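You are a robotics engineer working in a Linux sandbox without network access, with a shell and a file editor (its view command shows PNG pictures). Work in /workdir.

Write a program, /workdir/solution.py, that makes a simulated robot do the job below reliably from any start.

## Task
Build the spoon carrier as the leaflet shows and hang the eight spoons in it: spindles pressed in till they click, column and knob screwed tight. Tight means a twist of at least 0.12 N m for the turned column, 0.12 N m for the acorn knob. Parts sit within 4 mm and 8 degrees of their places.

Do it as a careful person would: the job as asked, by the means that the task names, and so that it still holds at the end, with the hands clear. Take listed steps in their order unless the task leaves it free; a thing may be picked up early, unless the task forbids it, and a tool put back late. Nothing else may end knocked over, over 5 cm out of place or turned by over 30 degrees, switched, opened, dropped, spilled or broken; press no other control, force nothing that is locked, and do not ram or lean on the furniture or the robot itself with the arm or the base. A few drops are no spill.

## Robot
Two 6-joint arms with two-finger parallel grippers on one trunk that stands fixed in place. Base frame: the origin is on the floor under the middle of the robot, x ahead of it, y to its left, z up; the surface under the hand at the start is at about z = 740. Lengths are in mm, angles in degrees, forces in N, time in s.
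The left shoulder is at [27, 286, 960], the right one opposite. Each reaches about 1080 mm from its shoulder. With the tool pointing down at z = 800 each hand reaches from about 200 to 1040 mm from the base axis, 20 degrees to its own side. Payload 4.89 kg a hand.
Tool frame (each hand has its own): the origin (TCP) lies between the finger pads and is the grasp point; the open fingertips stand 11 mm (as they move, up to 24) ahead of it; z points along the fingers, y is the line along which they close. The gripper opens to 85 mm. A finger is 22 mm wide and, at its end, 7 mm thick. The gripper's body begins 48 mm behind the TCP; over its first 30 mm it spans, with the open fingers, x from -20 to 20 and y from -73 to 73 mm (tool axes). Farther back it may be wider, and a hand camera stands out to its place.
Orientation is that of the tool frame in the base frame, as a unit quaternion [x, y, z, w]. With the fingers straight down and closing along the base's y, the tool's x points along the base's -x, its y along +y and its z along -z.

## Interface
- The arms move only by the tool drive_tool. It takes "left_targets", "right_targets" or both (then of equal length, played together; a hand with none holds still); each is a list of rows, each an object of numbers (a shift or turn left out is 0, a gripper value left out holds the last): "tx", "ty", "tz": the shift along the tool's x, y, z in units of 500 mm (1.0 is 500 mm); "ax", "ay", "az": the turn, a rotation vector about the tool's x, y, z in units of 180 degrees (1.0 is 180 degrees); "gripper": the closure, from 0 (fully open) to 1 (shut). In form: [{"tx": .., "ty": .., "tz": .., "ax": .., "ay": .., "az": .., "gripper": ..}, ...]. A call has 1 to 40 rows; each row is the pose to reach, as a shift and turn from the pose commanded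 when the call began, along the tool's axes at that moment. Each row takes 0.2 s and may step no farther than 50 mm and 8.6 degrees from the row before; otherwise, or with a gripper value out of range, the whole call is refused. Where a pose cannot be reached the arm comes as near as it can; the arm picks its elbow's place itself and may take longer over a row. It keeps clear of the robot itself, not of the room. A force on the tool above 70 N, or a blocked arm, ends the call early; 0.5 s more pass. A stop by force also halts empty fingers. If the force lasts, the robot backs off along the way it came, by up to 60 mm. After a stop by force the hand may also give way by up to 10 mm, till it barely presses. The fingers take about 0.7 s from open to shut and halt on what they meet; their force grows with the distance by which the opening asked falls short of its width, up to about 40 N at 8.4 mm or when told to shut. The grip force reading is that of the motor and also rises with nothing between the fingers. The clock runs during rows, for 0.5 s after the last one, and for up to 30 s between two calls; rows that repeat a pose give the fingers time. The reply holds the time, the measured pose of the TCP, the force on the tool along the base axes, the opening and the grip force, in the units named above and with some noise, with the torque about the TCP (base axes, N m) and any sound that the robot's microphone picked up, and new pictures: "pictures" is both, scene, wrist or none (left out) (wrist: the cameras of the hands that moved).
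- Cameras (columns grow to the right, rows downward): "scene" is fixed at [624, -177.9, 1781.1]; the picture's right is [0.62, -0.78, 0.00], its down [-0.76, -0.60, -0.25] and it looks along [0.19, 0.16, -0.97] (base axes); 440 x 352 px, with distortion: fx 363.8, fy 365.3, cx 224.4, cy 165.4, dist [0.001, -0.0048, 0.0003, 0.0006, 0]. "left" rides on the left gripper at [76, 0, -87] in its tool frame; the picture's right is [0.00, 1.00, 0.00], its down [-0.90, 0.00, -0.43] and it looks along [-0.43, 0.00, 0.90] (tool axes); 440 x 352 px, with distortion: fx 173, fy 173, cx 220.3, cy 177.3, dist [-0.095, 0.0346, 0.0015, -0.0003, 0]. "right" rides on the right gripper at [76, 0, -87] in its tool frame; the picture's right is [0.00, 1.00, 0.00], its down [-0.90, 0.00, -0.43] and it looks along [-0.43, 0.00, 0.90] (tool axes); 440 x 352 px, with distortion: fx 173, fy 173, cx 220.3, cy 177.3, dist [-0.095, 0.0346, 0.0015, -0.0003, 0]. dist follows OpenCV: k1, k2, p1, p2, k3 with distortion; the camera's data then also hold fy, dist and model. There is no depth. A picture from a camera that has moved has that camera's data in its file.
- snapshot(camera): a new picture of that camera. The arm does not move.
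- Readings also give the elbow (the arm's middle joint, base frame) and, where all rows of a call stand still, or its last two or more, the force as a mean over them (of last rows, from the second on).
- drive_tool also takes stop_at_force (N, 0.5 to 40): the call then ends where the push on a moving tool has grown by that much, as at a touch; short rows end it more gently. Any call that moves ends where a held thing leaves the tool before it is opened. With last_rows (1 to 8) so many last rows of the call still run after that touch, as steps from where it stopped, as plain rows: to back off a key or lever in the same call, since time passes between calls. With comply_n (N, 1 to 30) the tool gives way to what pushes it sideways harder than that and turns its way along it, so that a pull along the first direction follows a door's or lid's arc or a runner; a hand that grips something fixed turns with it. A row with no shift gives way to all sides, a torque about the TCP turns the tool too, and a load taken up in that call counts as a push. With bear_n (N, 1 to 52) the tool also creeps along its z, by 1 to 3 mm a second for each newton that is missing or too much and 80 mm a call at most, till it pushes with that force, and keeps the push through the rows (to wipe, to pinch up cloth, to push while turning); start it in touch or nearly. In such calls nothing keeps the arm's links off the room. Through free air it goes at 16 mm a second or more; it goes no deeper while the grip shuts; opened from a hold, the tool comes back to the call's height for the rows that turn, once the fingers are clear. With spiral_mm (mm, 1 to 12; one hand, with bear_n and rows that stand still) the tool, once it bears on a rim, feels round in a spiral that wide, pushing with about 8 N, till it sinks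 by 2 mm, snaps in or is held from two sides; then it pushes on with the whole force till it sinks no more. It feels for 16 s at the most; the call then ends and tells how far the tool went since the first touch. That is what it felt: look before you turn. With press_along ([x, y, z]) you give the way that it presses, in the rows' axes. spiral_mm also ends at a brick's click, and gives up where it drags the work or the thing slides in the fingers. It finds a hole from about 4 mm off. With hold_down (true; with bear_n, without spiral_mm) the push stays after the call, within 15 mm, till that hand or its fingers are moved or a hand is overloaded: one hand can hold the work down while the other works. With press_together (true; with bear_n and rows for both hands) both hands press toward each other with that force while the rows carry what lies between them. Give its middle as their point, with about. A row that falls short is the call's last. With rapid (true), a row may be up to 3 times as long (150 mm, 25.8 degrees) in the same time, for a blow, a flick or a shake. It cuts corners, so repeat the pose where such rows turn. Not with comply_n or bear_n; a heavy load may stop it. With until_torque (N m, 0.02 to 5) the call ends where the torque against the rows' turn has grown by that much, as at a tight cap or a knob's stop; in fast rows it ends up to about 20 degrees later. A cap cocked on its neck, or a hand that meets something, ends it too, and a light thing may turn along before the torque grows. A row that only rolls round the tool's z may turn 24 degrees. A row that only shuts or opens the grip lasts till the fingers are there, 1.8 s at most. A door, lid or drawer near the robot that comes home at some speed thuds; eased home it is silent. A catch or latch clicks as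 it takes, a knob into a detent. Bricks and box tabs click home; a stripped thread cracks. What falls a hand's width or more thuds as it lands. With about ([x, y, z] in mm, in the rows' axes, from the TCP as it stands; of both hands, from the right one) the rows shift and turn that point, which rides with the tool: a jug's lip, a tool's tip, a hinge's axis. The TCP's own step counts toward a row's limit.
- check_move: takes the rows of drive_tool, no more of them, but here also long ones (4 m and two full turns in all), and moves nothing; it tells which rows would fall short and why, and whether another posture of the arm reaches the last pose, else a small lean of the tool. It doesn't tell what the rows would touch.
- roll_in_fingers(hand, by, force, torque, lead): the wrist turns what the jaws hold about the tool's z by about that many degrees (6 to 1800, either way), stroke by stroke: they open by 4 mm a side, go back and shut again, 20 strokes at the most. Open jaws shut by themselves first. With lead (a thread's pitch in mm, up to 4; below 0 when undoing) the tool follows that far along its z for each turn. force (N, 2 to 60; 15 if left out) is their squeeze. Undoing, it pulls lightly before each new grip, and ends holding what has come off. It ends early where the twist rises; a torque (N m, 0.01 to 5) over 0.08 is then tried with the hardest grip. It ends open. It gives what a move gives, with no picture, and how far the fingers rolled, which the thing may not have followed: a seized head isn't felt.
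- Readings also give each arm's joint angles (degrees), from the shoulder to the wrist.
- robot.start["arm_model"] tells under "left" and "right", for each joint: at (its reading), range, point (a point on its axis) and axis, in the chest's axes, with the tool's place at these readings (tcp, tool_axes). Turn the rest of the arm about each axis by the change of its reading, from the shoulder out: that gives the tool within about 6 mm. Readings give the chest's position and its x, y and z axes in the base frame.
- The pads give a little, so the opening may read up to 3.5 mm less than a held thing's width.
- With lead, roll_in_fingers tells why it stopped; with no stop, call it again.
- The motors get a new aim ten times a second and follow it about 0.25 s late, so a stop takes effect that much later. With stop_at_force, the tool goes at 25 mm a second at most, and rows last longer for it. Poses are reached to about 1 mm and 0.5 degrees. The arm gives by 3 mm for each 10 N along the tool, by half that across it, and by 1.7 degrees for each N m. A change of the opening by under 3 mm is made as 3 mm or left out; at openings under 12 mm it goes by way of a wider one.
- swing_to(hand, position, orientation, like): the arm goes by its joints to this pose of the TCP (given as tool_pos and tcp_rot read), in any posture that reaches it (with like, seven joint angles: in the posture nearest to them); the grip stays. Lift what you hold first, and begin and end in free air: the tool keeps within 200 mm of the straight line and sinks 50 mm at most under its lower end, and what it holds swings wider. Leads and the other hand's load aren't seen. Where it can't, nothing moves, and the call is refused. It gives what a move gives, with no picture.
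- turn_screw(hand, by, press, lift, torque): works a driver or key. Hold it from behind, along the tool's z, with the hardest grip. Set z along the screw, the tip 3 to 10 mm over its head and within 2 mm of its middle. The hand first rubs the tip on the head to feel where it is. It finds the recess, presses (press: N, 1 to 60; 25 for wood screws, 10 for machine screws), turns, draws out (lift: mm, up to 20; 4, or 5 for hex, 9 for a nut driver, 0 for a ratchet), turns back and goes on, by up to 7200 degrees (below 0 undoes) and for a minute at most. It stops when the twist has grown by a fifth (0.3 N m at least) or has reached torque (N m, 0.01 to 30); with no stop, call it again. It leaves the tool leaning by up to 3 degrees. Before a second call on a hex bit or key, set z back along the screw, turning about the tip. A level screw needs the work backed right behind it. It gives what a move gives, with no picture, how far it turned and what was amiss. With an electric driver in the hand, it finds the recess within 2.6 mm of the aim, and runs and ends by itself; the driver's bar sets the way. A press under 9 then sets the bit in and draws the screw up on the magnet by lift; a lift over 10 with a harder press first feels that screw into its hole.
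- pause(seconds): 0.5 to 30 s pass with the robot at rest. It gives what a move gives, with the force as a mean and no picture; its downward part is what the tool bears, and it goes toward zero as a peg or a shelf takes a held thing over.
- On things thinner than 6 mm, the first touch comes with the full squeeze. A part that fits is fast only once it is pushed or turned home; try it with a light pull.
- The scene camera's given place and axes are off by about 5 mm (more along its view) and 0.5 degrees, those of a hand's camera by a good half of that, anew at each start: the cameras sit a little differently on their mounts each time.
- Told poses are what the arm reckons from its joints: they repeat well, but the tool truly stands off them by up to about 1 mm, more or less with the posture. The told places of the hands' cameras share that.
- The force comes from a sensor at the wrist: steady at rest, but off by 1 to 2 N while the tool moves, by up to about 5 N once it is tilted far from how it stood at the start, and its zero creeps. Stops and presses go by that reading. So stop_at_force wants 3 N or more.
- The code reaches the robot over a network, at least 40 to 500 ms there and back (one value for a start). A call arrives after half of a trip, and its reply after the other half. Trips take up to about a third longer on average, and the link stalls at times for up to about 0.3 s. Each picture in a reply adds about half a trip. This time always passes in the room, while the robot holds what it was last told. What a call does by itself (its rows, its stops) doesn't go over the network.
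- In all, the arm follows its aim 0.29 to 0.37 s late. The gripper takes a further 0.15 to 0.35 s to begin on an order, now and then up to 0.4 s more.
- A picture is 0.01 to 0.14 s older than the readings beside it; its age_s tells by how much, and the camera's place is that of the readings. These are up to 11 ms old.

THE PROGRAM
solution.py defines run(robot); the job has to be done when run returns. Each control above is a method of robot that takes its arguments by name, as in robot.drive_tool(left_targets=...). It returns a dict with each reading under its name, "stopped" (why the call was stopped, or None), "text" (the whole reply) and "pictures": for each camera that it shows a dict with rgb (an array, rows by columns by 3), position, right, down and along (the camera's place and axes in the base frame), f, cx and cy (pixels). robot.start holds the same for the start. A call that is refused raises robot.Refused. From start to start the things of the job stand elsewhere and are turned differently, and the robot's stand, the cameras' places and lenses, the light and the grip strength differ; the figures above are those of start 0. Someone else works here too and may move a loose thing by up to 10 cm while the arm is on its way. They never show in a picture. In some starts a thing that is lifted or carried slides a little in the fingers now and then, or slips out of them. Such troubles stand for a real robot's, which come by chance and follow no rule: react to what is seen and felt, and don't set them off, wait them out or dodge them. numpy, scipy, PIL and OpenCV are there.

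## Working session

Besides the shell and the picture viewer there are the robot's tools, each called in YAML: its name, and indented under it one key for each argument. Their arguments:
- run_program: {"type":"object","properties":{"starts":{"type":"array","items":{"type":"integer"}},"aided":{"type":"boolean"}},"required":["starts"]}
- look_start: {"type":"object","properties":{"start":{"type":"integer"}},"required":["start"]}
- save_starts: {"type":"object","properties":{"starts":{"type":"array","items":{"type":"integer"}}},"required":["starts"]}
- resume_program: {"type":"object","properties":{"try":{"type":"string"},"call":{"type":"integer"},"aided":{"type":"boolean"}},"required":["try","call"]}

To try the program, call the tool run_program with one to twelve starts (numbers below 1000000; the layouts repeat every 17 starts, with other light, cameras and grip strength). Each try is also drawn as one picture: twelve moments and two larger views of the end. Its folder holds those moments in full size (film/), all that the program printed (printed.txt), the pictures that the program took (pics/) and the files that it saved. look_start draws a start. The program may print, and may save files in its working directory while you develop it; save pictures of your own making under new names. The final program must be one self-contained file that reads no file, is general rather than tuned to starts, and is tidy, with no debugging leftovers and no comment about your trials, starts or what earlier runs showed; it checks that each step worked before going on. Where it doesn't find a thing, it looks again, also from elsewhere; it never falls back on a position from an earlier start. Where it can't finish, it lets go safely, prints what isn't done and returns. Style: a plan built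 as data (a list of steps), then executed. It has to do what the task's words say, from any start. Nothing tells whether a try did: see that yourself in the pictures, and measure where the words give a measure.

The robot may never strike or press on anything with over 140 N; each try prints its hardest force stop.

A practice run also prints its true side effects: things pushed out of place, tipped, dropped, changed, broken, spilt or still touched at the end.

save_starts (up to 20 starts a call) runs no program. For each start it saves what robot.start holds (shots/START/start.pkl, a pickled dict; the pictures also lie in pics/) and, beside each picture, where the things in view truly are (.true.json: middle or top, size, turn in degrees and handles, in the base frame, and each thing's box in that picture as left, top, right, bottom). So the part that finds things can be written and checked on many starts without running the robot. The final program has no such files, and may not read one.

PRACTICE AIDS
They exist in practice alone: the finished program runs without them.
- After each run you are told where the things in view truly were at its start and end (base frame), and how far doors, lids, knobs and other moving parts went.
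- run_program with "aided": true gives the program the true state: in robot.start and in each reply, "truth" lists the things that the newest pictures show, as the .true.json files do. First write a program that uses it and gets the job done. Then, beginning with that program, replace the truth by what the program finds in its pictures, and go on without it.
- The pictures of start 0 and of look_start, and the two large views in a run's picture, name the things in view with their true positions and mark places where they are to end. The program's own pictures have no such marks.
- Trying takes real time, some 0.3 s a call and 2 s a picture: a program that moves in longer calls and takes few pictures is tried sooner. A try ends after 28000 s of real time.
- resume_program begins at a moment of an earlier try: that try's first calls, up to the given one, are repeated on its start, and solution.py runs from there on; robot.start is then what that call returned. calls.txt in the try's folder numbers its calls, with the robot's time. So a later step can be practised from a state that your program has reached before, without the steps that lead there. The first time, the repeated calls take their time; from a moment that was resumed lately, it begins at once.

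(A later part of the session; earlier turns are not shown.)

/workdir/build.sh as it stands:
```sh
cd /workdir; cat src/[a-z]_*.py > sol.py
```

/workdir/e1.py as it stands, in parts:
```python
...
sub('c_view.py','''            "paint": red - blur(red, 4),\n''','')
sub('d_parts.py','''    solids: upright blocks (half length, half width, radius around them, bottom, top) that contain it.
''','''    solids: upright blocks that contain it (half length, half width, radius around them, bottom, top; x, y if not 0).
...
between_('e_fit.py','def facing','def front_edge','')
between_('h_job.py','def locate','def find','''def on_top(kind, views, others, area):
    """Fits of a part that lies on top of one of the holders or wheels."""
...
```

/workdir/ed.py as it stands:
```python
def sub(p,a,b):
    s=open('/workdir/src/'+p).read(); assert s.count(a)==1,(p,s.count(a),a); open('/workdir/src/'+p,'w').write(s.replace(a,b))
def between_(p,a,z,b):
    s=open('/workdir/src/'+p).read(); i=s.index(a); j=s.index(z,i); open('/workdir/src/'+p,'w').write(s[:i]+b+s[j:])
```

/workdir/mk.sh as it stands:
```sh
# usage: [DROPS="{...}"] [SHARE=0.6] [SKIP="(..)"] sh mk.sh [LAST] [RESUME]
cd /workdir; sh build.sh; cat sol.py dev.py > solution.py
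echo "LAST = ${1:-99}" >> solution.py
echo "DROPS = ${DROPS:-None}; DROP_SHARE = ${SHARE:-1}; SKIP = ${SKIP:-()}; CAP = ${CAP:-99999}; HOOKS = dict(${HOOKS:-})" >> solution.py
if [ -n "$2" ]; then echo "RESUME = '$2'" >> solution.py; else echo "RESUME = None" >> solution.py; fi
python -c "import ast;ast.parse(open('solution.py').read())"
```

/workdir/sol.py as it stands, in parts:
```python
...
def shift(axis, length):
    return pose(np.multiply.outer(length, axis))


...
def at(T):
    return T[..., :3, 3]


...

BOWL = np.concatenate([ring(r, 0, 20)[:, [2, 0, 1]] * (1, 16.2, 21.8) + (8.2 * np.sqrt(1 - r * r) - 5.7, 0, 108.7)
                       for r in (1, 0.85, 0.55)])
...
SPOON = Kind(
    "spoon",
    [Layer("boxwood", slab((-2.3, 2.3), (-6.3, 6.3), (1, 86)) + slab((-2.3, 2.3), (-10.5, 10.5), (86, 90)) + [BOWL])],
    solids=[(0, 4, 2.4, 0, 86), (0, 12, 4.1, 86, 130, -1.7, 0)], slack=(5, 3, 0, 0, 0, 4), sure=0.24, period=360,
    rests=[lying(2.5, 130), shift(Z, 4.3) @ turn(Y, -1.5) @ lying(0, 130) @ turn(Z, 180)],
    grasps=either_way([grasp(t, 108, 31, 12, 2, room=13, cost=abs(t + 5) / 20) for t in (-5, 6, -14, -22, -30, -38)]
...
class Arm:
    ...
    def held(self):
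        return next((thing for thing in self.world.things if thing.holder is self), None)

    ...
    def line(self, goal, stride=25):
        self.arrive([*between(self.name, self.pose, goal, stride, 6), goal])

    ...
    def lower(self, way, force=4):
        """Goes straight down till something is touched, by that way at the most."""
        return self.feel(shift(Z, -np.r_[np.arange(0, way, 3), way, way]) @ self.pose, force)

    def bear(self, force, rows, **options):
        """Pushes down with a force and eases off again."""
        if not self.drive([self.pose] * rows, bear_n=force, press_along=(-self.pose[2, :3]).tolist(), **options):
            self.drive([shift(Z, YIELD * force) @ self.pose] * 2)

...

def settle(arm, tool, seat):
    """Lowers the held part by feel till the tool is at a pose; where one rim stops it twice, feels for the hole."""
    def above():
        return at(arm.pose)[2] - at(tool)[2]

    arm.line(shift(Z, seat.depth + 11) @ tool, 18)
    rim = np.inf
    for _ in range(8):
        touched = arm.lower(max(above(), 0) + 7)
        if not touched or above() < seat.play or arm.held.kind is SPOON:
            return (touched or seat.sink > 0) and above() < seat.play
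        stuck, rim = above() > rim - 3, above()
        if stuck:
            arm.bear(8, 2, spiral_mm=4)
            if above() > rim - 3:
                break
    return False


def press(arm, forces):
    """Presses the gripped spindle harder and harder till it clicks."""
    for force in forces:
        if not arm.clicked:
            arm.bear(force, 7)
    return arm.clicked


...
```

```bash
cd /workdir; export OMP_NUM_THREADS=1; cat tmp/spir.py; python tmp/spir.py 062 '>' ; for d in runs/062_*; do echo $d; grep -n -B6 -A3 "spiral_mm" $d/log.txt 2>/dev/null | cut -c1-230 | head -60; done | head -150
```

```text
import glob, re, sys, numpy as np, collections
np.set_printoptions(precision=1, suppress=True)
def P(x): return np.array(re.findall(r'\[([-\d\. ]+)\] lean', x)[0].split(), float)
def T(x): return int(re.match(r'\s+\d+ (\d+)s', x).group(1))
first = sys.argv[1]; show = sys.argv[2:]
C = collections.defaultdict(collections.Counter)
for f in sorted(glob.glob('runs/*/log.txt')):
    if f.split('/')[1] < first: continue
    L = open(f).read().split('\n'); kind = None
    for j, x in enumerate(L):
        if x.startswith('PICK'):
            kind = re.match(r'PICK (.*?) (left|right)', x).group(1) + '>' + x.split('] ')[-1]; C[kind]['picks'] += 1
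        if 'spiral_mm' in x and 'lean' in x:
            k = j - 1
            while 'lean' not in L[k]: k -= 1
            d = P(x) - P(L[k]); dt = T(x) - T(L[k])
            m = re.findall(r'=\[(.*?)\]', L[j + 1]); since = np.array(m[0].split(','), float) if m else None
            pre = None if since is None else d[2] - since[2]
            cls = ('early' if pre is not None and pre < -3 else 'found' if d[2] < -5 else 'none') + ('_long' if dt > 12 else '')
            C[kind][cls] += 1
            if any(s in kind for s in show): print(f.split('/')[1], kind, cls, 'dt', dt, 'd', d, 'since', since, re.sub(r'.*STOP.*?: ', '', x)[:40] if 'STOP' in x else '')
for k, c in sorted(C.items()): print(k, dict(c))
062_start5115 column>foot early dt 7 d [-1.3  0.3 -9.2] since [-1.4  0.1 -0.6] it sank and bears again, or is held from
062_start5115 small wheel>slotted wheel early dt 4 d [ -1.7  -0.7 -18.7] since [-0.8 -0.6 -7.5] it sank and bears again, or is held from
062_start5116 small wheel>slotted wheel early dt 4 d [ -1.1   1.5 -19.6] since [ -0.5   0.6 -12.3] it sank and bears again, or is held from
062_start5117 column>foot found dt 6 d [ -0.3   2.4 -11.1] since [ -0.4   2.1 -10.9] it sank and bears again, or is held from
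062_start5117 spindle>slotted wheel early_long dt 18 d [-1.5 -2.6 -9.2] since [-1.3 -2.7 -3.7] 
062_start5117 small wheel>slotted wheel early_long dt 21 d [ -0.1   0.4 -22.5] since [ 0.4 -0.4 -2.8] 
062_start5118 spindle>slotted wheel found dt 2 d [ 0.6  0.8 -5.3] since [ 0.6  0.7 -5. ] it sank and bears again, or is held from
062_start5118 knob>foot found_long dt 17 d [-0.8 -0.4 -6.1] since [-0.8 -0.3 -5.8] 
062_start5119 spindle>slotted wheel early_long dt 17 d [-1.3  1.7 -8.2] since [-1.4  1.9 -3.3] 
062_start5120 slotted wheel>foot early_long dt 25 d [ -1.6  -2.  -52.5] since [-1.8 -2.2 -1.3] 
062_start5120 small wheel>slotted wheel found dt 5 d [  0.2   1.8 -21. ] since [  0.3   1.9 -20.5] it sank and bears again, or is held from
062_start5120 knob>foot found dt 5 d [-0.3  1.2 -5.6] since [-0.1  1.3 -5.7] it sank and bears again, or is held from
062_start5121 knob>foot found dt 3 d [-0.3  1.8 -5.1] since [ 0.1  1.8 -5.4] it sank and bears again, or is held from
062_start5122 column>foot early_long dt 18 d [ -1.2  -1.  -11.6] since [-1.5 -1.  -2.6] 
062_start5122 small wheel>slotted wheel early dt 4 d [ -0.9   0.3 -20. ] since [ -0.4  -0.1 -12.7] it sank and bears again, or is held from
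column>None {'picks': 2}
column>foot {'picks': 9, 'early': 1, 'found': 1, 'early_long': 1}
foot>None {'picks': 7}
knob>None {'picks': 11}
knob>foot {'picks': 8, 'found_long': 1, 'found': 2}
slotted wheel>foot {'picks': 8, 'early_long': 1}
small wheel>None {'picks': 4}
small wheel>slotted wheel {'picks': 8, 'early': 3, 'early_long': 1, 'found': 1}
spindle>slotted wheel {'picks': 66, 'early_long': 2, 'found': 1}
spindle>spindle block {'picks': 2}
spoon>slotted wheel {'picks': 67}
spoon>spoon rack {'picks': 1}
runs/062_start5115
92-  72 176s l drive 21  [681.2  -6.7 855.1] lean58 F [ 0.  -0.4  1. ] Tz-0.04 gap 26.0
93-  73 177s l drive 1  [681.3  -5.8 855.4] lean58 F [ 0.  -1.3  0.7] Tz0.05 gap 26.0
94-  74 178s l drive 2  [681.2  -6.9 855. ] lean58 F [ 0.7 -0.9  0.6] Tz-0.03 gap 26.0
95-  75 180s l drive 2  [681.4  -6.8 844.6] lean58 F [ 0.3 -1.2  1. ] Tz0.01 gap 26.0
96-  76 182s l drive 12 {'stop_at_force': 4} [681.9  -7.  830.5] lean58 F [ 0.  -1.1 -0.2] Tz-0.01 gap 26.0 STOP stopped in row 8 (left hand): the force on the tool changed by as much as was asked; the commanded pose now lies on t
97-  77 183s l drive 7 {'stop_at_force': 4} [681.2  -6.7 829.8] lean58 F [-0.1 -1.8 -0.2] Tz0.00 gap 26.0 STOP stopped in row 4 (left hand): the force on the tool changed by as much as was asked; the commanded pose now lies on the
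98:  78 190s l drive 2 {'bear_n': 8, 'press_along': [0.846497520022889, 0.002284900250698746, 0.5323877607777463], 'spiral_mm': 4} [679.9  -6.4 820.6] lean59 F [-4.3 -0.6  0.2] Tz-0.04 gap 26.0 STOP stopped in row 2 (left hand): i
99-     TEXT ['the left tool went since the first touch=[-1.4, 0.1, -0.6]']
100-  79 192s l drive 5 {'stop_at_force': 4} [679.9  -6.4 820.5] lean59 F [-2.8 -1.5  0.4] Tz-0.02 gap 26.0 STOP stopped in row 4 (left hand): the force on the tool changed by as much as was asked; the commanded pose now lies on t
101-SETTLE True [-1.5  0.1 -2.4]
--
352-  270 692s l drive 4  [700.  116.2 817.1] lean14 F [-0.4  0.1 -0.4] Tz-0.03 gap 29.9
353-  271 698s l drive 17  [ 693.5  -12.2 1013. ] lean14 F [0.2 0.2 0.3] Tz-0.04 gap 29.9
354-  272 700s l drive 2  [ 693.7  -13.4 1011.8] lean14 F [-0.2  0.6  0.1] Tz-0.03 gap 29.9
355-  273 701s l drive 2  [ 693.6  -12.2 1001.1] lean14 F [0.1 0.2 0.4] Tz-0.04 gap 29.9
356-  274 704s l drive 21 {'stop_at_force': 4} [693.6 -12.6 973.1] lean14 F [ 0.1 -0.1 -0.6] Tz-0.02 gap 29.9 STOP stopped in row 13 (left hand): the force on the tool changed by as much as was asked; the commanded pose now lies o
357-  275 706s l drive 12 {'stop_at_force': 4} [693.9 -12.9 972.1] lean14 F [-0.6  0.2 -0.2] Tz-0.03 gap 29.9 STOP stopped in row 4 (left hand): the force on the tool changed by as much as was asked; the commanded pose now lies on
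358:  276 710s l drive 2 {'bear_n': 8, 'press_along': [0.24847589654910154, 0.004126987939268028, 0.9686292876042254], 'spiral_mm': 4} [692.2 -13.6 953.4] lean15 F [-0.5  0.1  1.8] Tz-0.04 gap 29.9 STOP stopped in row 2 (left hand
359-     TEXT ['the left tool went since the first touch=[-0.8, -0.6, -7.5]']
360-  277 712s l drive 5 {'stop_at_force': 4} [692.1 -13.6 953.4] lean15 F [-0.2 -0.1  1.7] Tz-0.03 gap 29.9 STOP stopped in row 4 (left hand): the force on the tool changed by as much as was asked; the commanded pose now lies on 
361-SETTLE True [-1.6 -0.9  0.6]
runs/062_start5116
375-  289 780s l drive 4  [679.5 124.5 817.4] lean15 F [ 0.   0.3 -0.3] Tz-0.02 gap 28.8
376-  290 786s l drive 18  [ 694.   -20.6 1012.2] lean14 F [-0.2  0.1  0.3] Tz-0.02 gap 28.8
377-  291 787s l drive 2  [ 693.3  -20.9 1012.9] lean14 F [ 0.1 -0.4  0.3] Tz-0.01 gap 28.8
378-  292 788s l drive 2  [ 692.6  -19.9 1000.4] lean15 F [ 0.6 -0.3  0.3] Tz0.02 gap 28.8
379-  293 792s l drive 21 {'stop_at_force': 4} [692.7 -19.9 974. ] lean15 F [ 0.1 -0.4  0.1] Tz0.03 gap 28.8 STOP stopped in row 12 (left hand): the force on the tool changed by as much as was asked; the commanded pose now lies on
380-  294 793s l drive 12 {'stop_at_force': 4} [692.5 -19.9 973.1] lean15 F [-0.8  0.4  0.4] Tz0.02 gap 28.8 STOP stopped in row 4 (left hand): the force on the tool changed by as much as was asked; the commanded pose now lies on 
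381:  295 797s l drive 2 {'bear_n': 8, 'press_along': [0.25570953386928585, 0.0022315246852420423, 0.9667510820195301], 'spiral_mm': 4} [691.4 -18.4 953.5] lean15 F [-0.3 -0.4  1.2] Tz0.02 gap 28.8 STOP stopped in row 2 (left hand
382-     TEXT ['the left tool went since the first touch=[-0.5, 0.6, -12.3]']
383-  296 799s l drive 5 {'stop_at_force': 4} [691.5 -18.4 953.5] lean15 F [-0.5 -0.4  1.6] Tz0.03 gap 28.8 STOP stopped in row 4 (left hand): the force on the tool changed by as much as was asked; the commanded pose now lies on t
384-SETTLE True [-1.5  1.8  0.8]
runs/062_start5117
169-  131 319s l drive 4  [945.2 105.3 809.8] lean32 F [-0.5  0.1 -1.7] Tz-0.02 gap 26.4
170-  132 324s l drive 18  [701.5  -8.2 854.7] lean58 F [1.  2.2 2.4] Tz0.11 gap 26.4
171-  133 325s l drive 2  [701.5  -7.1 855.7] lean58 F [1.  1.7 2.1] Tz0.06 gap 26.4
172-  134 326s l drive 2  [701.8  -8.2 845.7] lean58 F [0.9 1.6 2.1] Tz0.05 gap 26.4
173-  135 329s l drive 12 {'stop_at_force': 4} [701.5  -8.3 831.7] lean58 F [0.7 1.7 3.6] Tz0.12 gap 26.4 STOP stopped in row 8 (left hand): the force on the tool changed by as much as was asked; the commanded pose now lies on the
174-  136 330s l drive 8 {'stop_at_force': 4} [701.7  -8.2 831.7] lean58 F [0.8 2.2 4. ] Tz0.11 gap 26.4 STOP stopped in row 3 (left hand): the force on the tool changed by as much as was asked; the commanded pose now lies on the 
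175:  137 336s l drive 2 {'bear_n': 8, 'press_along': [-0.8478847235933367, 0.005340504734766993, 0.530153727239778], 'spiral_mm': 4} [701.4  -5.8 820.6] lean59 F [0.4 2.1 3.2] Tz0.15 gap 26.4 STOP stopped in row 2 (left hand): it
176-     TEXT ['the left tool went since the first touch=[-0.4, 2.1, -10.9]']
177-  138 338s l drive 5 {'stop_at_force': 4} [701.4  -5.8 820.6] lean59 F [0.2 2.1 4.3] Tz0.13 gap 26.4 STOP stopped in row 3 (left hand): the force on the tool changed by as much as was asked; the commanded pose now lies on the 
178-SETTLE True [-0.4  1.9 -2.8]
--
319-  248 look
320-CONFIRM slotted wheel [0.71] moved [-0.3 -0.9  0. ] 2.0deg err [ 1.3 -1.1  0.5] tilt 0/0 dyaw -0.6
321-  249 689s l drive 2  [ 675.   -56.5 1005.5] lean0 F [-0.4  0.6 -0.4] Tz0.00 gap 12.0
322-  250 691s l drive 5  [674.8 -56.5 941.1] lean0 F [-0.4  0.5  0. ] Tz0.02 gap 12.0
323-  251 693s l drive 12 {'stop_at_force': 4} [675.  -56.  926.6] lean0 F [-0.2  1.2  1. ] Tz0.02 gap 12.0 STOP stopped in row 8 (left hand): the force on the tool changed by as much as was asked; the commanded pose now lies on t
324-  252 695s l drive 7 {'stop_at_force': 4} [675.  -55.9 926.5] lean0 F [-0.3  0.6 -0.2] Tz0.01 gap 12.0 STOP stopped in row 4 (left hand): the force on the tool changed by as much as was asked; the commanded pose now lies on th
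325:  253 713s l drive 2 {'bear_n': 8, 'press_along': [-0.0024328638525808457, 0.001441326900337543, 0.9999960018671284], 'spiral_mm': 4} [673.5 -58.5 917.3] lean0 F [0.4 1.5 7.4] Tz0.00 gap 12.0
326-     TEXT ['the left tool went since the first touch=[-1.3, -2.7, -3.7]']
327-  254 714s l drive 2  [673.4 -58.6 917.7] lean0 F [0.4 2.3 2.9] Tz0.02 gap 12.0
328-  255 716s l drive 5 {'stop_at_force': 4} [674.  -57.8 916.8] lean0 F [0.7 2.1 0. ] Tz0.01 gap 12.0 STOP stopped in row 4 (left hand): the force on the tool changed by as much as was asked; the commanded pose now lies on the r
--
439-  338 892s l drive 12  [ 693.1  -20.4 1011.2] lean14 F [ 0.   0.6 -0.7] Tz-0.01 gap 30.0
440-  339 894s l drive 2  [ 693.1  -20.2 1011.9] lean14 F [-0.2  0.7 -0.3] Tz-0.01 gap 30.0
441-  340 895s l drive 2  [ 693.   -20.3 1000. ] lean14 F [-0.2  1.2 -0.1] Tz-0.01 gap 30.0
442-  341 897s l drive 21 {'stop_at_force': 4} [693.1 -19.9 987.2] lean14 F [-0.3  0.6 -1.2] Tz-0.02 gap 30.0 STOP stopped in row 8 (left hand): the force on the tool changed by as much as was asked; the commanded pose now lies on
443-  342 900s l drive 17 {'stop_at_force': 4} [693.2 -19.8 973. ] lean14 F [-0.1  1.1 -0.2] Tz-0.02 gap 30.0 STOP stopped in row 8 (left hand): the force on the tool changed by as much as was asked; the commanded pose now lies on
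444-  343 901s l drive 12 {'stop_at_force': 4} [693.2 -20.1 972.8] lean14 F [-0.9  2.   0. ] Tz-0.03 gap 30.0 STOP stopped in row 4 (left hand): the force on the tool changed by as much as was asked; the commanded pose now lies on
445:  344 922s l drive 2 {'bear_n': 8, 'press_along': [0.23973074474029607, -0.006241572028480927, 0.9708193512723552], 'spiral_mm': 4} [693.1 -19.7 950.3] lean14 F [-3.2  4.8  8.7] Tz-0.01 gap 30.0
446-     TEXT ['the left tool went since the first touch=[0.4, -0.4, -2.8]']
447-  345 923s l drive 2  [693.1 -19.8 950.3] lean14 F [-2.4  4.3  3.3] Tz0.01 gap 30.0
448-  346 925s l drive 5 {'stop_at_force': 4} [693.1 -19.6 950.3] lean14 F [-0.9  1.6  1.1] Tz0.01 gap 30.0 STOP stopped in row 4 (left hand): the force on the tool changed by as much as was asked; the commanded pose now lies on t
runs/062_start5118
194-  152 look
195-CONFIRM slotted wheel [0.88] moved [ 0.6 -0.4  0. ] 0.1deg err [0.1 0.5 0.5] tilt 0/0 dyaw -0.1
196-  153 457s l drive 2  [ 728.6  -31.2 1005.8] lean0 F [-0.7  0.3  0.5] Tz-0.02 gap 11.9
197-  154 459s l drive 5  [728.1 -31.3 940. ] lean0 F [-1.   0.5  1.1] Tz0.00 gap 11.9
198-  155 461s l drive 12 {'stop_at_force': 4} [727.7 -31.2 926.8] lean0 F [-0.9  0.5  1.2] Tz-0.01 gap 11.9 STOP stopped in row 8 (left hand): the force on the tool changed by as much as was asked; the commanded pose now lies on 
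199-  156 463s l drive 7 {'stop_at_force': 4} [727.6 -31.2 926.3] lean0 F [-0.8  0.5  1.5] Tz0.00 gap 11.9 STOP stopped in row 4 (left hand): the force on the tool changed by as much as was asked; the commanded pose now lies on th
200:  157 465s l drive 2 {'bear_n': 8, 'press_along': [-0.004905724981052888, -0.0028232947850141115, 0.9999839813061842], 'spiral_mm': 4} [728.2 -30.4 921. ] lean0 F [-0.7 -0.3  2.2] Tz-0.02 gap 11.9 STOP stopped in row 2 (left h
201-     TEXT ['the left tool went since the first touch=[0.6, 0.7, -5.0]']
202-  158 467s l drive 5 {'stop_at_force': 4} [728.  -30.7 920. ] lean0 F [-0.4 -0.2  0.2] Tz0.00 gap 11.9 STOP stopped in row 4 (left hand): the force on the tool changed by as much as was asked; the commanded pose now lies on th
203-SETTLE True [0.1 0.5 0.7]
--
471-  361 880s r drive 4  [ 823.  -125.6  811.9] lean0 F [-0.4  0.7 -1.4] Tz0.00 gap 26.9
472-  362 885s r drive 19  [ 690.5  -16.6 1007.5] lean0 F [ 0.   0.3 -1. ] Tz0.01 gap 26.9
473-  363 887s r drive 2  [ 691.1  -15.1 1007.3] lean0 F [-0.5  0.5 -0.9] Tz0.01 gap 26.9
474-  364 888s r drive 2  [690.6 -16.  995.6] lean0 F [-0.2  0.6 -0.7] Tz0.01 gap 26.9
475-  365 890s r drive 10 {'stop_at_force': 4} [690.4 -15.9 983.5] lean0 F [-1.3  0.7 -0.3] Tz0.04 gap 26.9 STOP stopped in row 7 (right hand): the force on the tool changed by as much as was asked; the commanded pose now lies on 
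476-  366 892s r drive 6 {'stop_at_force': 4} [690.2 -15.8 983.2] lean0 F [-1.1  0.2 -0.7] Tz0.03 gap 26.9 STOP stopped in row 4 (right hand): the force on the tool changed by as much as was asked; the commanded pose now lies on t
477:  367 909s r drive 2 {'bear_n': 8, 'press_along': [0.004480805185902452, -0.003449540477639444, 0.9999840113998721], 'spiral_mm': 4} [689.4 -16.2 977.1] lean1 F [1.3 0.7 7.1] Tz-0.01 gap 26.9
478-     TEXT ['the right tool went since the first touch=[-0.8, -0.3, -5.8]']
479-  368 910s r drive 2  [689.4 -16.3 977.1] lean1 F [2.  1.5 2.9] Tz0.02 gap 26.9
480-  369 912s r drive 5 {'stop_at_force': 4} [689.4 -16.3 977.1] lean1 F [0.1 0.4 0.8] Tz0.00 gap 26.9 STOP stopped in row 4 (right hand): the force on the tool changed by as much as was asked; the commanded pose now lies on the 
runs/062_start5119
228-  176 look
229-CONFIRM slotted wheel [0.86] moved [-0.2 -0.3  0. ] 0.5deg err [0.9 0.1 0.5] tilt 0/0 dyaw 0.3
230-  177 478s l drive 2  [ 710.3   -4.6 1005.7] lean0 F [ 0.7  0.1 -0.7] Tz0.01 gap 11.9
231-  178 480s l drive 5  [710.4  -5.2 940.5] lean0 F [ 0.1  0.4 -0.5] Tz-0.01 gap 11.9
232-  179 482s l drive 12 {'stop_at_force': 4} [710.4  -5.3 925.9] lean0 F [-0.6  0.7  0.1] Tz0.01 gap 11.9 STOP stopped in row 8 (left hand): the force on the tool changed by as much as was asked; the commanded pose now lies on t
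233-  180 484s l drive 7 {'stop_at_force': 4} [710.1  -5.5 925.1] lean0 F [ 0.3 -0.2 -0.5] Tz0.00 gap 11.9 STOP stopped in row 4 (left hand): the force on the tool changed by as much as was asked; the commanded pose now lies on th
234:  181 501s l drive 2 {'bear_n': 8, 'press_along': [0.0009591080295325352, -0.004365939676101228, 0.9999900092913593], 'spiral_mm': 4} [708.8  -3.8 916.9] lean1 F [ 2.7 -4.3  7.9] Tz-0.01 gap 12.5
235-     TEXT ['the left tool went since the first touch=[-1.4, 1.9, -3.3]']
236-  182 503s l drive 2  [708.3  -3.8 917.9] lean1 F [ 2.5 -4.   3.7] Tz0.00 gap 12.5
237-  183 504s l drive 5 {'stop_at_force': 4} [708.6  -3.7 918.3] lean1 F [ 1.2 -2.3  2.4] Tz-0.02 gap 12.5 STOP stopped in row 4 (left hand): the force on the tool changed by as much as was asked; the commanded pose now lies on t
runs/062_start5120
191-  149 434s l drive 4  [725.5 287.4 817.6] lean33 F [ 0.2  0.3 -3.1] Tz0.03 gap 30.1
192-  150 438s l drive 13  [ 704.    -5.7 1012.2] lean33 F [-0.6  0.5 -1.6] Tz0.09 gap 30.1
193-  151 439s l drive 2  [ 703.7   -4.3 1012. ] lean33 F [ 0.3  0.  -1.8] Tz0.02 gap 30.1
194-  152 440s l drive 2  [ 704.5   -4.4 1001.3] lean33 F [-1.   0.7 -1.4] Tz0.13 gap 30.1
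195-  153 445s l drive 21 {'stop_at_force': 4} [704.3  -4.8 943.6] lean33 F [-1.   0.2 -1.8] Tz0.04 gap 30.1 STOP stopped in row 21 (left hand): the force on the tool changed by as much as was asked; the commanded pose now lies on
196-  154 447s l drive 21 {'stop_at_force': 4} [704.3  -4.8 943.3] lean33 F [-0.9  0.6 -1.7] Tz0.06 gap 30.1 STOP stopped in row 3 (left hand): the force on the tool changed by as much as was asked; the commanded pose now lies on 
197:  155 472s l drive 2 {'bear_n': 8, 'press_along': [-0.5404502150814148, -0.0012407581032010673, 0.8413750801739863], 'spiral_mm': 4} [702.7  -6.8 890.8] lean32 F [4.8 4.9 5.1] Tz0.05 gap 30.1
198-     TEXT ['the left tool went since the first touch=[-1.8, -2.2, -1.3]']
199-  156 473s l drive 2  [701.5  -7.9 891.4] lean32 F [4.  2.4 0.3] Tz0.04 gap 30.1
200-  157 474s l drive 5 {'stop_at_force': 4} [701.7  -7.5 891.6] lean32 F [ 2.3  2.8 -2.4] Tz0.07 gap 30.1 STOP stopped in row 4 (left hand): the force on the tool changed by as much as was asked; the commanded pose now lies on t
--
452-  345 845s r drive 2  [ 701.5  -11.2 1012.3] lean0 F [ 0.5 -0.4 -0.8] Tz-0.02 gap 28.7
453-  346 846s r drive 2  [700.9 -12.5 999.3] lean1 F [ 0.7 -0.1 -0.3] Tz0.00 gap 28.7
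454-  347 848s r drive 21 {'stop_at_force': 4} [701.1 -11.6 987.5] lean0 F [ 0.5  0.5 -0.9] Tz-0.03 gap 28.7 STOP stopped in row 8 (right hand): the force on the tool changed by as much as was asked; the commanded pose now lies on
455-  348 850s r drive 17 {'stop_at_force': 4} [700.4 -11.5 980.6] lean0 F [ 0.   1.6 -1.5] Tz-0.01 gap 28.7 STOP stopped in row 5 (right hand): the force on the tool changed by as much as was asked; the commanded pose now lies on
456-  349 852s r drive 14 {'stop_at_force': 4} [700.9 -11.  973.3] lean0 F [0.4 0.3 0.1] Tz0.00 gap 28.7 STOP stopped in row 6 (right hand): the force on the tool changed by as much as was asked; the commanded pose now lies on the
457-  350 853s r drive 12 {'stop_at_force': 4} [700.8 -11.3 973.4] lean1 F [0.3 0.8 0.8] Tz0.00 gap 28.7 STOP stopped in row 4 (right hand): the force on the tool changed by as much as was asked; the commanded pose now lies on the
458:  351 858s r drive 2 {'bear_n': 8, 'press_along': [0.0008125875007630517, 0.008910442249746566, 0.9999599710590755], 'spiral_mm': 4} [701.   -9.5 952.4] lean0 F [0.2 0.  1.1] Tz0.00 gap 28.7 STOP stopped in row 2 (right hand):
459-     TEXT ['the right tool went since the first touch=[0.3, 1.9, -20.5]']
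460-  352 860s r drive 5 {'stop_at_force': 4} [701.   -9.5 952.4] lean0 F [ 0.6 -0.2  0.6] Tz0.00 gap 28.7 STOP stopped in row 4 (right hand): the force on the tool changed by as much as was asked; the commanded pose now lies on t
461-SETTLE True [-0.2  1.9  0.6]
--
485-  369 891s r drive 4  [ 797.9 -151.   812.4] lean0 F [ 0.8  0.2 -0.8] Tz-0.02 gap 25.9
486-  370 894s r drive 11  [ 703.5  -10.5 1006.6] lean0 F [ 0.8 -0.4  0.2] Tz-0.01 gap 25.9
487-  371 895s r drive 2  [ 702.6  -12.  1007.5] lean0 F [ 0.7 -0.4 -0.1] Tz-0.01 gap 25.9
488-  372 897s r drive 2  [701.6 -12.1 995.9] lean0 F [ 0.9 -0.3  0.1] Tz0.01 gap 25.9
489-  373 899s r drive 10 {'stop_at_force': 4} [702.2 -11.1 984.4] lean0 F [ 0.3  0.5 -0.1] Tz0.00 gap 25.9 STOP stopped in row 7 (right hand): the force on the tool changed by as much as was asked; the commanded pose now lies on 
490-  374 900s r drive 7 {'stop_at_force': 4} [702.2 -11.3 984.6] lean0 F [0.6 0.4 0.4] Tz0.00 gap 25.9 STOP stopped in row 4 (right hand): the force on the tool changed by as much as was asked; the commanded pose now lies on the 
491:  375 905s r drive 2 {'bear_n': 8, 'press_along': [0.004508132022724504, -0.003413071584580431, 0.9999840137162319], 'spiral_mm': 4} [701.9 -10.1 979. ] lean1 F [0.6 0.5 0.3] Tz0.02 gap 25.9 STOP stopped in row 2 (right hand):
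492-     TEXT ['the right tool went since the first touch=[-0.1, 1.3, -5.7]']
493-  376 906s r drive 5 {'stop_at_force': 4} [701.9 -10.1 979. ] lean1 F [0.9 0.2 0.5] Tz0.01 gap 25.9 STOP stopped in row 4 (right hand): the force on the tool changed by as much as was asked; the commanded pose now lies on the 
494-SETTLE True [-0.4  1.8 -0.2]
runs/062_start5121
416-  321 847s r drive 4  [ 769.8 -302.3  812.6] lean0 F [-0.7 -0.5 -0.5] Tz-0.03 gap 26.0
417-  322 851s r drive 13  [ 696.7  -10.3 1007.9] lean0 F [-0.4  0.1  0.7] Tz-0.01 gap 26.0
418-  323 852s r drive 2  [ 697.3   -9.4 1007.7] lean0 F [-0.6 -0.4 -0.2] Tz-0.01 gap 26.0
419-  324 853s r drive 2  [696.6  -8.9 996. ] lean1 F [-0.4 -0.2  0.5] Tz0.02 gap 26.0
420-  325 856s r drive 10 {'stop_at_force': 4} [696.6  -8.8 983.9] lean0 F [-0.2  0.5  0.6] Tz0.01 gap 26.0 STOP stopped in row 8 (right hand): the force on the tool changed by as much as was asked; the commanded pose now lies on 
421-  326 857s r drive 6 {'stop_at_force': 4} [696.5  -8.9 984. ] lean0 F [-0.9 -0.1  0.7] Tz0.00 gap 26.0 STOP stopped in row 3 (right hand): the force on the tool changed by as much as was asked; the commanded pose now lies on t
422:  327 860s r drive 2 {'bear_n': 8, 'press_along': [-0.005416645838540367, 0.0047588102974256445, 0.9999740064983755], 'spiral_mm': 4} [696.2  -7.1 978.9] lean1 F [-1.2  0.4  0.8] Tz0.01 gap 26.0 STOP stopped in row 2 (right ha
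423-     TEXT ['the right tool went since the first touch=[0.1, 1.8, -5.4]']
424-  328 862s r drive 5 {'stop_at_force': 4} [696.2  -7.1 978.9] lean1 F [-1.4  0.5  0.8] Tz0.02 gap 26.0 STOP stopped in row 4 (right hand): the force on the tool changed by as much as was asked; the commanded pose now lies on t
425-SETTLE True [-0.6  2.4 -0.4]
runs/062_start5122
111-  86 217s l drive 4  [959.  400.1 808.9] lean31 F [ 0.5  0.1 -1.8] Tz-0.01 gap 26.0
112-  87 222s l drive 19  [700.7  24.4 855.5] lean58 F [ 2.2 -0.7 -1. ] Tz-0.25 gap 26.0
113-  88 224s l drive 2  [702.4  25.1 854.2] lean58 F [ 2.3 -0.8 -0.7] Tz-0.26 gap 26.0
114-  89 226s l drive 2  [701.   24.6 844.8] lean58 F [ 2.3 -0.8 -0.8] Tz-0.26 gap 26.0
115-  90 228s l drive 12 {'stop_at_force': 4} [701.2  24.8 831.8] lean58 F [ 2.  -0.7 -0.8] Tz-0.27 gap 26.0 STOP stopped in row 8 (left hand): the force on the tool changed by as much as was asked; the commanded pose now lies on 
116-  91 230s l drive 8 {'stop_at_force': 4} [701.   25.4 831.3] lean58 F [ 1.5 -0.3 -1.2] Tz-0.21 gap 26.0 STOP stopped in row 4 (left hand): the force on the tool changed by as much as was asked; the commanded pose now lies on t
```

```bash
cd /workdir; export OMP_NUM_THREADS=1; cp -r src src_old10; cat > tmp/e.py <<'EOF'
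import sys; sys.path.insert(0,'/workdir')
from ed import *
sub('d_parts.py', "(8.2 * np.sqrt(1 - r * r) - 5.7, 0, 108.7)", "(8.2 * np.sqrt(1 - r * r) - 4.5, 0, 108.7)")
between_('h_job.py', "def settle(arm, tool, seat):", "def press(arm, forces):", '''def settle(arm, tool, seat):
    """Lowers the held part by feel till the tool is at a pose; on a rim it pushes first, then feels for the hole."""
    def above():
        return at(arm.pose)[2] - at(tool)[2]

    arm.line(shift(Z, seat.depth + 11) @ tool, 18)
    rim, stops = np.inf, 0
    for _ in range(9):
        touched = arm.lower(max(above(), 0) + 7)
        if not touched or above() < seat.play or arm.held.kind is SPOON:
            return (touched or seat.sink > 0) and above() < seat.play
        rim, stops = above(), stops + 1 if above() > rim - 3 else 1
        if stops == 1:
            arm.bear(8, 6)
        elif stops == 2:
            arm.bear(8, 2, spiral_mm=4)
        else:
            break
    return False


''')
EOF
cat ed.py; python tmp/e.py; sh build.sh; grep -n -A26 "^def settle" sol.py; timeout 500 python tmp/bowl.py
```

```text
def sub(p,a,b):
    s=open('/workdir/src/'+p).read(); assert s.count(a)==1,(p,s.count(a),a); open('/workdir/src/'+p,'w').write(s.replace(a,b))
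def between_(p,a,z,b):
    s=open('/workdir/src/'+p).read(); i=s.index(a); j=s.index(z,i); open('/workdir/src/'+p,'w').write(s[:i]+b+s[j:])
1490:def settle(arm, tool, seat):
1491-    """Lowers the held part by feel till the tool is at a pose; on a rim it pushes first, then feels for the hole."""
1492-    def above():
1493-        return at(arm.pose)[2] - at(tool)[2]
1494-
1495-    arm.line(shift(Z, seat.depth + 11) @ tool, 18)
1496-    rim, stops = np.inf, 0
1497-    for _ in range(9):
1498-        touched = arm.lower(max(above(), 0) + 7)
1499-        if not touched or above() < seat.play or arm.held.kind is SPOON:
1500-            return (touched or seat.sink > 0) and above() < seat.play
1501-        rim, stops = above(), stops + 1 if above() > rim - 3 else 1
1502-        if stops == 1:
1503-            arm.bear(8, 6)
1504-        elif stops == 2:
1505-            arm.bear(8, 2, spiral_mm=4)
1506-        else:
1507-            break
1508-    return False
1509-
1510-
1511-def press(arm, forces):
1512-    """Presses the gripped spindle harder and harder till it clicks."""
1513-    for force in forces:
1514-        if not arm.clicked:
1515-            arm.bear(force, 7)
1516-    return arm.clicked
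75
-0.2 0.2 7 dx -0.59 0.88 dy 0.4
0.2 0.5 8 dx -0.4 0.73 dy 0.26
0.5 0.8 23 dx 0.27 0.9 dy 0.41
0.8 3 37 dx 0.25 1.06 dy 0.43
[ 0.4 -0.3] [-0.1  0.4]
```

```bash
cd /workdir; export OMP_NUM_THREADS=1; python sigcheck.py | grep -v " top$"; awk 'length>120' sol.py; (timeout 500 python fake.py 5 | tail -5) ; timeout 300 python x1.py 028_start68 | tail -12; sh mk.sh; tail -4 solution.py
```

```text
5 OK [692.  16.] 2153s 74pics cpu34 sma>:l0/0/0 foo>:l5/0/0 kno>:l8/0/0 col:l5/3/0 slo:l0/0/0 spi:l0/0/0 spi:l0/0/0 spi:l0/0/0 spi:l0/0/0 spi:l0/0/0 spi:l0/0/0 spi:l0/0/0 spi:l3/1/2 sma:l0/0/0 kno:l0/0/0 spo:r0/3/1 spo:r0/3/4 spo:r4/3/3 T-135 spo:r0/3/1 spo:r0/0/4 spo:r4/3/3 T-135 spo:r0/3/4 spo:r3/1/2
028_start68 slott 1 small 0 foot 0 colum 2 knob 1 spind 1 spoon 1 [155. 124.  95.] [-0.2 -0.5  3.1  0.7  1.   0.3] [172. 135. 103.] [ 0.3  3.2  0.4  0.1 -1.9 -2.1]
knob 0.33 True; spindle block 0.56 True; spoon 0.02 True; spindle 0.45 True; slotted wheel 0.6 True; 
            log("TESTFAIL", e)
LAST = 99
DROPS = None; DROP_SHARE = 1; SKIP = (); CAP = 99999; HOOKS = dict()
RESUME = None
```

run_program:
  starts: [5133,5135,5137,5140,5143,5146]
  aided: true

```text
start 5133: the program ran to its end; ended at 1469 s after 497 calls; force stops 0; side effects: none; picture: runs/063_start5133/film.png
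truly, at the start (base frame, mm): round foot middle [715.0, -196.0, 766.0], turned -84.0 degrees; slotted wheel middle [706.0, 359.0, 751.0], turned -103.0 degrees; small wheel middle [680.0, 125.0, 751.0], turned 21.0 degrees; boxwood spoon middle [828.0, -233.0, 829.0], turned -90.0 degrees; boxwood spoon middle [828.0, -289.0, 829.0], turned -90.0 degrees; boxwood spoon middle [828.0, -345.0, 829.0], turned -90.0 degrees; boxwood spoon middle [828.0, -401.0, 829.0], turned -90.0 degrees; boxwood spoon middle [884.0, -233.0, 829.0], turned -90.0 degrees; boxwood spoon middle [884.0, -289.0, 829.0], turned -90.0 degrees; boxwood spoon middle [884.0, -345.0, 829.0], turned -90.0 degrees; boxwood spoon middle [884.0, -401.0, 829.0], turned -90.0 degrees; turned column middle [855.0, 353.0, 771.0], turned 129.0 degrees; acorn knob middle [871.0, -120.0, 753.0], turned -69.0 degrees; turned spindle middle [888.0, 301.0, 781.0], turned -81.0 degrees; turned spindle middle [894.0, 264.0, 781.0], turned -81.0 degrees; turned spindle middle [900.0, 226.0, 781.0], turned -81.0 degrees
truly, at the end (base frame, mm): round foot middle [689.0, -16.0, 766.0], turned 5.0 degrees; slotted wheel middle [689.0, -16.0, 865.0], turned 49.0 degrees; small wheel middle [688.0, -16.0, 927.0], turned 94.0 degrees; boxwood spoon middle [683.0, 54.0, 843.0], turned -176.0 degrees; boxwood spoon middle [636.0, 30.0, 843.0], turned -131.0 degrees; boxwood spoon middle [758.0, -12.0, 844.0], turned 92.0 degrees; boxwood spoon middle [740.0, -61.0, 844.0], turned 48.0 degrees; boxwood spoon middle [644.0, -68.0, 844.0], turned -41.0 degrees; boxwood spoon middle [735.0, 36.0, 843.0], turned 139.0 degrees; boxwood spoon middle [694.0, -86.0, 844.0], turned 3.0 degrees; boxwood spoon middle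 [620.0, -20.0, 844.0], turned -86.0 degrees; turned column middle [689.0, -16.0, 865.0], turned 141.0 degrees; acorn knob middle [689.0, -16.0, 958.0], turned -39.0 degrees; turned spindle middle [650.0, -2.0, 890.0], turned -55.0 degrees; turned spindle middle [725.0, 3.0, 890.0], turned -57.0 degrees; turned spindle middle [702.0, 23.0, 890.0], turned 17.0 degrees
DONE 1469.1

start 5135: the program ran to its end; ended at 1291 s after 503 calls; force stops 0; side effects: none; picture: runs/063_start5135/film.png
truly, at the start (base frame, mm): round foot middle [844.0, -57.0, 766.0], turned 92.0 degrees; slotted wheel middle [726.0, 386.0, 751.0], turned 88.0 degrees; small wheel middle [694.0, 228.0, 751.0], turned -87.0 degrees; boxwood spoon middle [771.0, -227.0, 829.0], turned -89.0 degrees; boxwood spoon middle [773.0, -283.0, 829.0], turned -89.0 degrees; boxwood spoon middle [774.0, -339.0, 829.0], turned -89.0 degrees; boxwood spoon middle [776.0, -395.0, 829.0], turned -89.0 degrees; boxwood spoon middle [827.0, -226.0, 829.0], turned -89.0 degrees; boxwood spoon middle [829.0, -282.0, 829.0], turned -89.0 degrees; boxwood spoon middle [830.0, -338.0, 829.0], turned -89.0 degrees; boxwood spoon middle [832.0, -394.0, 829.0], turned -89.0 degrees; turned column middle [925.0, 119.0, 755.0], turned -171.0 degrees; acorn knob middle [976.0, -137.0, 753.0], turned 142.0 degrees; turned spindle middle [914.0, 298.0, 781.0], turned -117.0 degrees; turned spindle middle [897.0, 264.0, 781.0], turned -117.0 degrees; turned spindle middle [879.0, 230.0, 781.0], turned -117.0 degrees
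truly, at the end (base frame, mm): round foot middle [690.0, -17.0, 766.0], turned 175.0 degrees; slotted wheel middle [690.0, -16.0, 865.0], turned -135.0 degrees; small wheel middle [690.0, -17.0, 927.0], turned -45.0 degrees; boxwood spoon middle [691.0, 54.0, 843.0], turned 180.0 degrees; boxwood spoon middle [640.0, 34.0, 843.0], turned -135.0 degrees; boxwood spoon middle [760.0, -18.0, 843.0], turned 88.0 degrees; boxwood spoon middle [740.0, -66.0, 843.0], turned 45.0 degrees; boxwood spoon middle [641.0, -66.0, 843.0], turned -46.0 degrees; boxwood spoon middle [741.0, 32.0, 843.0], turned 135.0 degrees; boxwood spoon middle [690.0, -87.0, 843.0], turned -2.0 degrees; boxwood spoon middle [622.0, -15.0, 843.0], turned -91.0 degrees; turned column middle [690.0, -17.0, 865.0], turned 132.0 degrees; acorn knob middle [690.0, -17.0, 958.0], turned -103.0 degrees; turned spindle middle [675.0, 22.0, 890.0], turned 30.0 degrees; turned spindle middle [728.0, -1.0, 890.0], turned -150.0 degrees; turned spindle middle [728.0, -32.0, 890.0], turned -16.0 degrees
DONE 1291.2

start 5137: the program ran to its end; ended at 1639 s after 592 calls; force stops 0; side effects: none; picture: runs/063_start5137/film.png
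truly, at the start (base frame, mm): round foot middle [899.0, -79.0, 766.0], turned -172.0 degrees; slotted wheel middle [720.0, 287.0, 751.0], turned 171.0 degrees; small wheel middle [704.0, 13.0, 751.0], turned -11.0 degrees; boxwood spoon middle [907.0, -222.0, 829.0], turned -101.0 degrees; boxwood spoon middle [896.0, -277.0, 829.0], turned -101.0 degrees; boxwood spoon middle [885.0, -332.0, 829.0], turned -101.0 degrees; boxwood spoon middle [874.0, -387.0, 829.0], turned -101.0 degrees; boxwood spoon middle [962.0, -233.0, 829.0], turned -101.0 degrees; boxwood spoon middle [951.0, -288.0, 829.0], turned -101.0 degrees; boxwood spoon middle [940.0, -343.0, 829.0], turned -101.0 degrees; boxwood spoon middle [928.0, -398.0, 829.0], turned -101.0 degrees; turned column middle [1019.0, 22.0, 755.0], turned -76.0 degrees; acorn knob middle [706.0, -172.0, 753.0], turned -148.0 degrees; turned spindle middle [859.0, 233.0, 781.0], turned -92.0 degrees; turned spindle middle [858.0, 195.0, 781.0], turned -92.0 degrees; turned spindle middle [856.0, 157.0, 781.0], turned -92.0 degrees
truly, at the end (base frame, mm): round foot middle [689.0, -16.0, 766.0], turned -84.0 degrees; slotted wheel middle [689.0, -16.0, 865.0], turned -39.0 degrees; small wheel middle [688.0, -16.0, 927.0], turned 96.0 degrees; boxwood spoon middle [621.0, -23.0, 843.0], turned -84.0 degrees; boxwood spoon middle [697.0, -86.0, 843.0], turned 5.0 degrees; boxwood spoon middle [644.0, -70.0, 843.0], turned -39.0 degrees; boxwood spoon middle [682.0, 54.0, 843.0], turned -176.0 degrees; boxwood spoon middle [743.0, -59.0, 843.0], turned 51.0 degrees; boxwood spoon middle [758.0, -8.0, 843.0], turned 94.0 degrees; boxwood spoon middle [733.0, 37.0, 843.0], turned 139.0 degrees; boxwood spoon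 middle [636.0, 29.0, 843.0], turned -131.0 degrees; turned column middle [689.0, -16.0, 865.0], turned -136.0 degrees; acorn knob middle [689.0, -16.0, 958.0], turned 76.0 degrees; turned spindle middle [701.0, 24.0, 890.0], turned 20.0 degrees; turned spindle middle [670.0, 20.0, 890.0], turned 66.0 degrees; turned spindle middle [725.0, 4.0, 890.0], turned -56.0 degrees
DONE 1639.3

start 5140: the program ran to its end; ended at 1119 s after 481 calls; force stops 2, the hardest at 81 N; side effects: sc foot on the floor; sc column on the floor; sc wheel on the floor; picture: runs/063_start5140/film.png
truly, at the start (base frame, mm): round foot middle [910.0, -124.0, 766.0], turned 107.0 degrees; slotted wheel middle [734.0, 329.0, 751.0], turned 16.0 degrees; small wheel middle [734.0, -14.0, 751.0], turned -142.0 degrees; boxwood spoon middle [895.0, -269.0, 829.0], turned -104.0 degrees; boxwood spoon middle [882.0, -323.0, 829.0], turned -104.0 degrees; boxwood spoon middle [869.0, -378.0, 829.0], turned -104.0 degrees; boxwood spoon middle [856.0, -432.0, 829.0], turned -104.0 degrees; boxwood spoon middle [950.0, -282.0, 829.0], turned -104.0 degrees; boxwood spoon middle [936.0, -336.0, 829.0], turned -104.0 degrees; boxwood spoon middle [923.0, -391.0, 829.0], turned -104.0 degrees; boxwood spoon middle [910.0, -445.0, 829.0], turned -104.0 degrees; turned column middle [1006.0, 6.0, 755.0], turned 50.0 degrees; acorn knob middle [678.0, -404.0, 753.0], turned 133.0 degrees; turned spindle middle [877.0, 190.0, 781.0], turned -89.0 degrees; turned spindle middle [877.0, 152.0, 781.0], turned -89.0 degrees; turned spindle middle [878.0, 114.0, 781.0], turned -89.0 degrees
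truly, at the end (base frame, mm): 
NOT DONE slide the slotted wheel onto the column

start 5143: the program ran to its end; ended at 1551 s after 554 calls; force stops 0; side effects: none; picture: runs/063_start5143/film.png
truly, at the start (base frame, mm): round foot middle [965.0, 71.0, 766.0], turned 75.0 degrees; slotted wheel middle [744.0, 456.0, 751.0], turned 20.0 degrees; small wheel middle [715.0, 216.0, 751.0], turned -52.0 degrees; boxwood spoon middle [777.0, -81.0, 829.0], turned -93.0 degrees; boxwood spoon middle [774.0, -137.0, 829.0], turned -93.0 degrees; boxwood spoon middle [771.0, -193.0, 829.0], turned -93.0 degrees; boxwood spoon middle [768.0, -248.0, 829.0], turned -93.0 degrees; boxwood spoon middle [833.0, -84.0, 829.0], turned -93.0 degrees; boxwood spoon middle [830.0, -140.0, 829.0], turned -93.0 degrees; boxwood spoon middle [827.0, -196.0, 829.0], turned -93.0 degrees; boxwood spoon middle [824.0, -252.0, 829.0], turned -93.0 degrees; turned column middle [769.0, 145.0, 755.0], turned 67.0 degrees; acorn knob middle [922.0, -169.0, 753.0], turned 87.0 degrees; turned spindle middle [898.0, 319.0, 781.0], turned -84.0 degrees; turned spindle middle [902.0, 281.0, 781.0], turned -84.0 degrees; turned spindle middle [906.0, 243.0, 781.0], turned -84.0 degrees
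truly, at the end (base frame, mm): round foot middle [685.0, 89.0, 766.0], turned 160.0 degrees; slotted wheel middle [685.0, 89.0, 865.0], turned 104.0 degrees; small wheel middle [685.0, 89.0, 927.0], turned 59.0 degrees; boxwood spoon middle [626.0, 125.0, 843.0], turned -121.0 degrees; boxwood spoon middle [701.0, 22.0, 843.0], turned 14.0 degrees; boxwood spoon middle [745.0, 54.0, 843.0], turned 60.0 degrees; boxwood spoon middle [752.0, 106.0, 843.0], turned 104.0 degrees; boxwood spoon middle [668.0, 156.0, 843.0], turned -166.0 degrees; boxwood spoon middle [649.0, 29.0, 843.0], turned -31.0 degrees; boxwood spoon middle [618.0, 73.0, 843.0], turned -77.0 degrees; boxwood spoon middle [721.0, 148.0, 843.0], turned 148.0 degrees; turned column middle [685.0, 89.0, 865.0], turned -69.0 degrees; acorn knob middle [685.0, 89.0, 958.0], turned 124.0 degrees; turned spindle middle [679.0, 48.0, 890.0], turned -91.0 degrees; turned spindle middle [710.0, 56.0, 890.0], turned 28.0 degrees; turned spindle middle [652.0, 65.0, 890.0], turned 17.0 degrees
DONE 1551.2

start 5146: the program ran to its end; ended at 1779 s after 623 calls; force stops 0; side effects: none; picture: runs/063_start5146/film.png
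truly, at the start (base frame, mm): round foot middle [886.0, 68.0, 766.0], turned -116.0 degrees; slotted wheel middle [701.0, 472.0, 751.0], turned 34.0 degrees; small wheel middle [697.0, 217.0, 751.0], turned 71.0 degrees; boxwood spoon middle [828.0, -126.0, 829.0], turned -107.0 degrees; boxwood spoon middle [812.0, -180.0, 829.0], turned -107.0 degrees; boxwood spoon middle [796.0, -233.0, 829.0], turned -107.0 degrees; boxwood spoon middle [780.0, -287.0, 829.0], turned -107.0 degrees; boxwood spoon middle [882.0, -142.0, 829.0], turned -107.0 degrees; boxwood spoon middle [865.0, -196.0, 829.0], turned -107.0 degrees; boxwood spoon middle [849.0, -249.0, 829.0], turned -107.0 degrees; boxwood spoon middle [833.0, -303.0, 829.0], turned -107.0 degrees; turned column middle [1059.0, 303.0, 755.0], turned 140.0 degrees; acorn knob middle [980.0, -101.0, 753.0], turned -42.0 degrees; turned spindle middle [884.0, 365.0, 781.0], turned -89.0 degrees; turned spindle middle [885.0, 327.0, 781.0], turned -89.0 degrees; turned spindle middle [885.0, 289.0, 781.0], turned -89.0 degrees
truly, at the end (base frame, mm): round foot middle [688.0, 22.0, 766.0], turned -29.0 degrees; slotted wheel middle [689.0, 22.0, 865.0], turned 7.0 degrees; small wheel middle [688.0, 22.0, 927.0], turned 142.0 degrees; boxwood spoon middle [618.0, 15.0, 843.0], turned -82.0 degrees; boxwood spoon middle [696.0, -47.0, 843.0], turned 7.0 degrees; boxwood spoon middle [645.0, -32.0, 843.0], turned -38.0 degrees; boxwood spoon middle [634.0, 65.0, 843.0], turned -128.0 degrees; boxwood spoon middle [744.0, -23.0, 843.0], turned 52.0 degrees; boxwood spoon middle [758.0, 29.0, 843.0], turned 97.0 degrees; boxwood spoon middle [733.0, 76.0, 843.0], turned 143.0 degrees; boxwood spoon middle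 [682.0, 91.0, 843.0], turned -173.0 degrees; turned column middle [688.0, 22.0, 865.0], turned -2.0 degrees; acorn knob middle [688.0, 22.0, 958.0], turned -142.0 degrees; turned spindle middle [677.0, -17.0, 890.0], turned -32.0 degrees; turned spindle middle [653.0, 2.0, 890.0], turned 52.0 degrees; turned spindle middle [700.0, 62.0, 890.0], turned 20.0 degrees
DONE 1779.0
```

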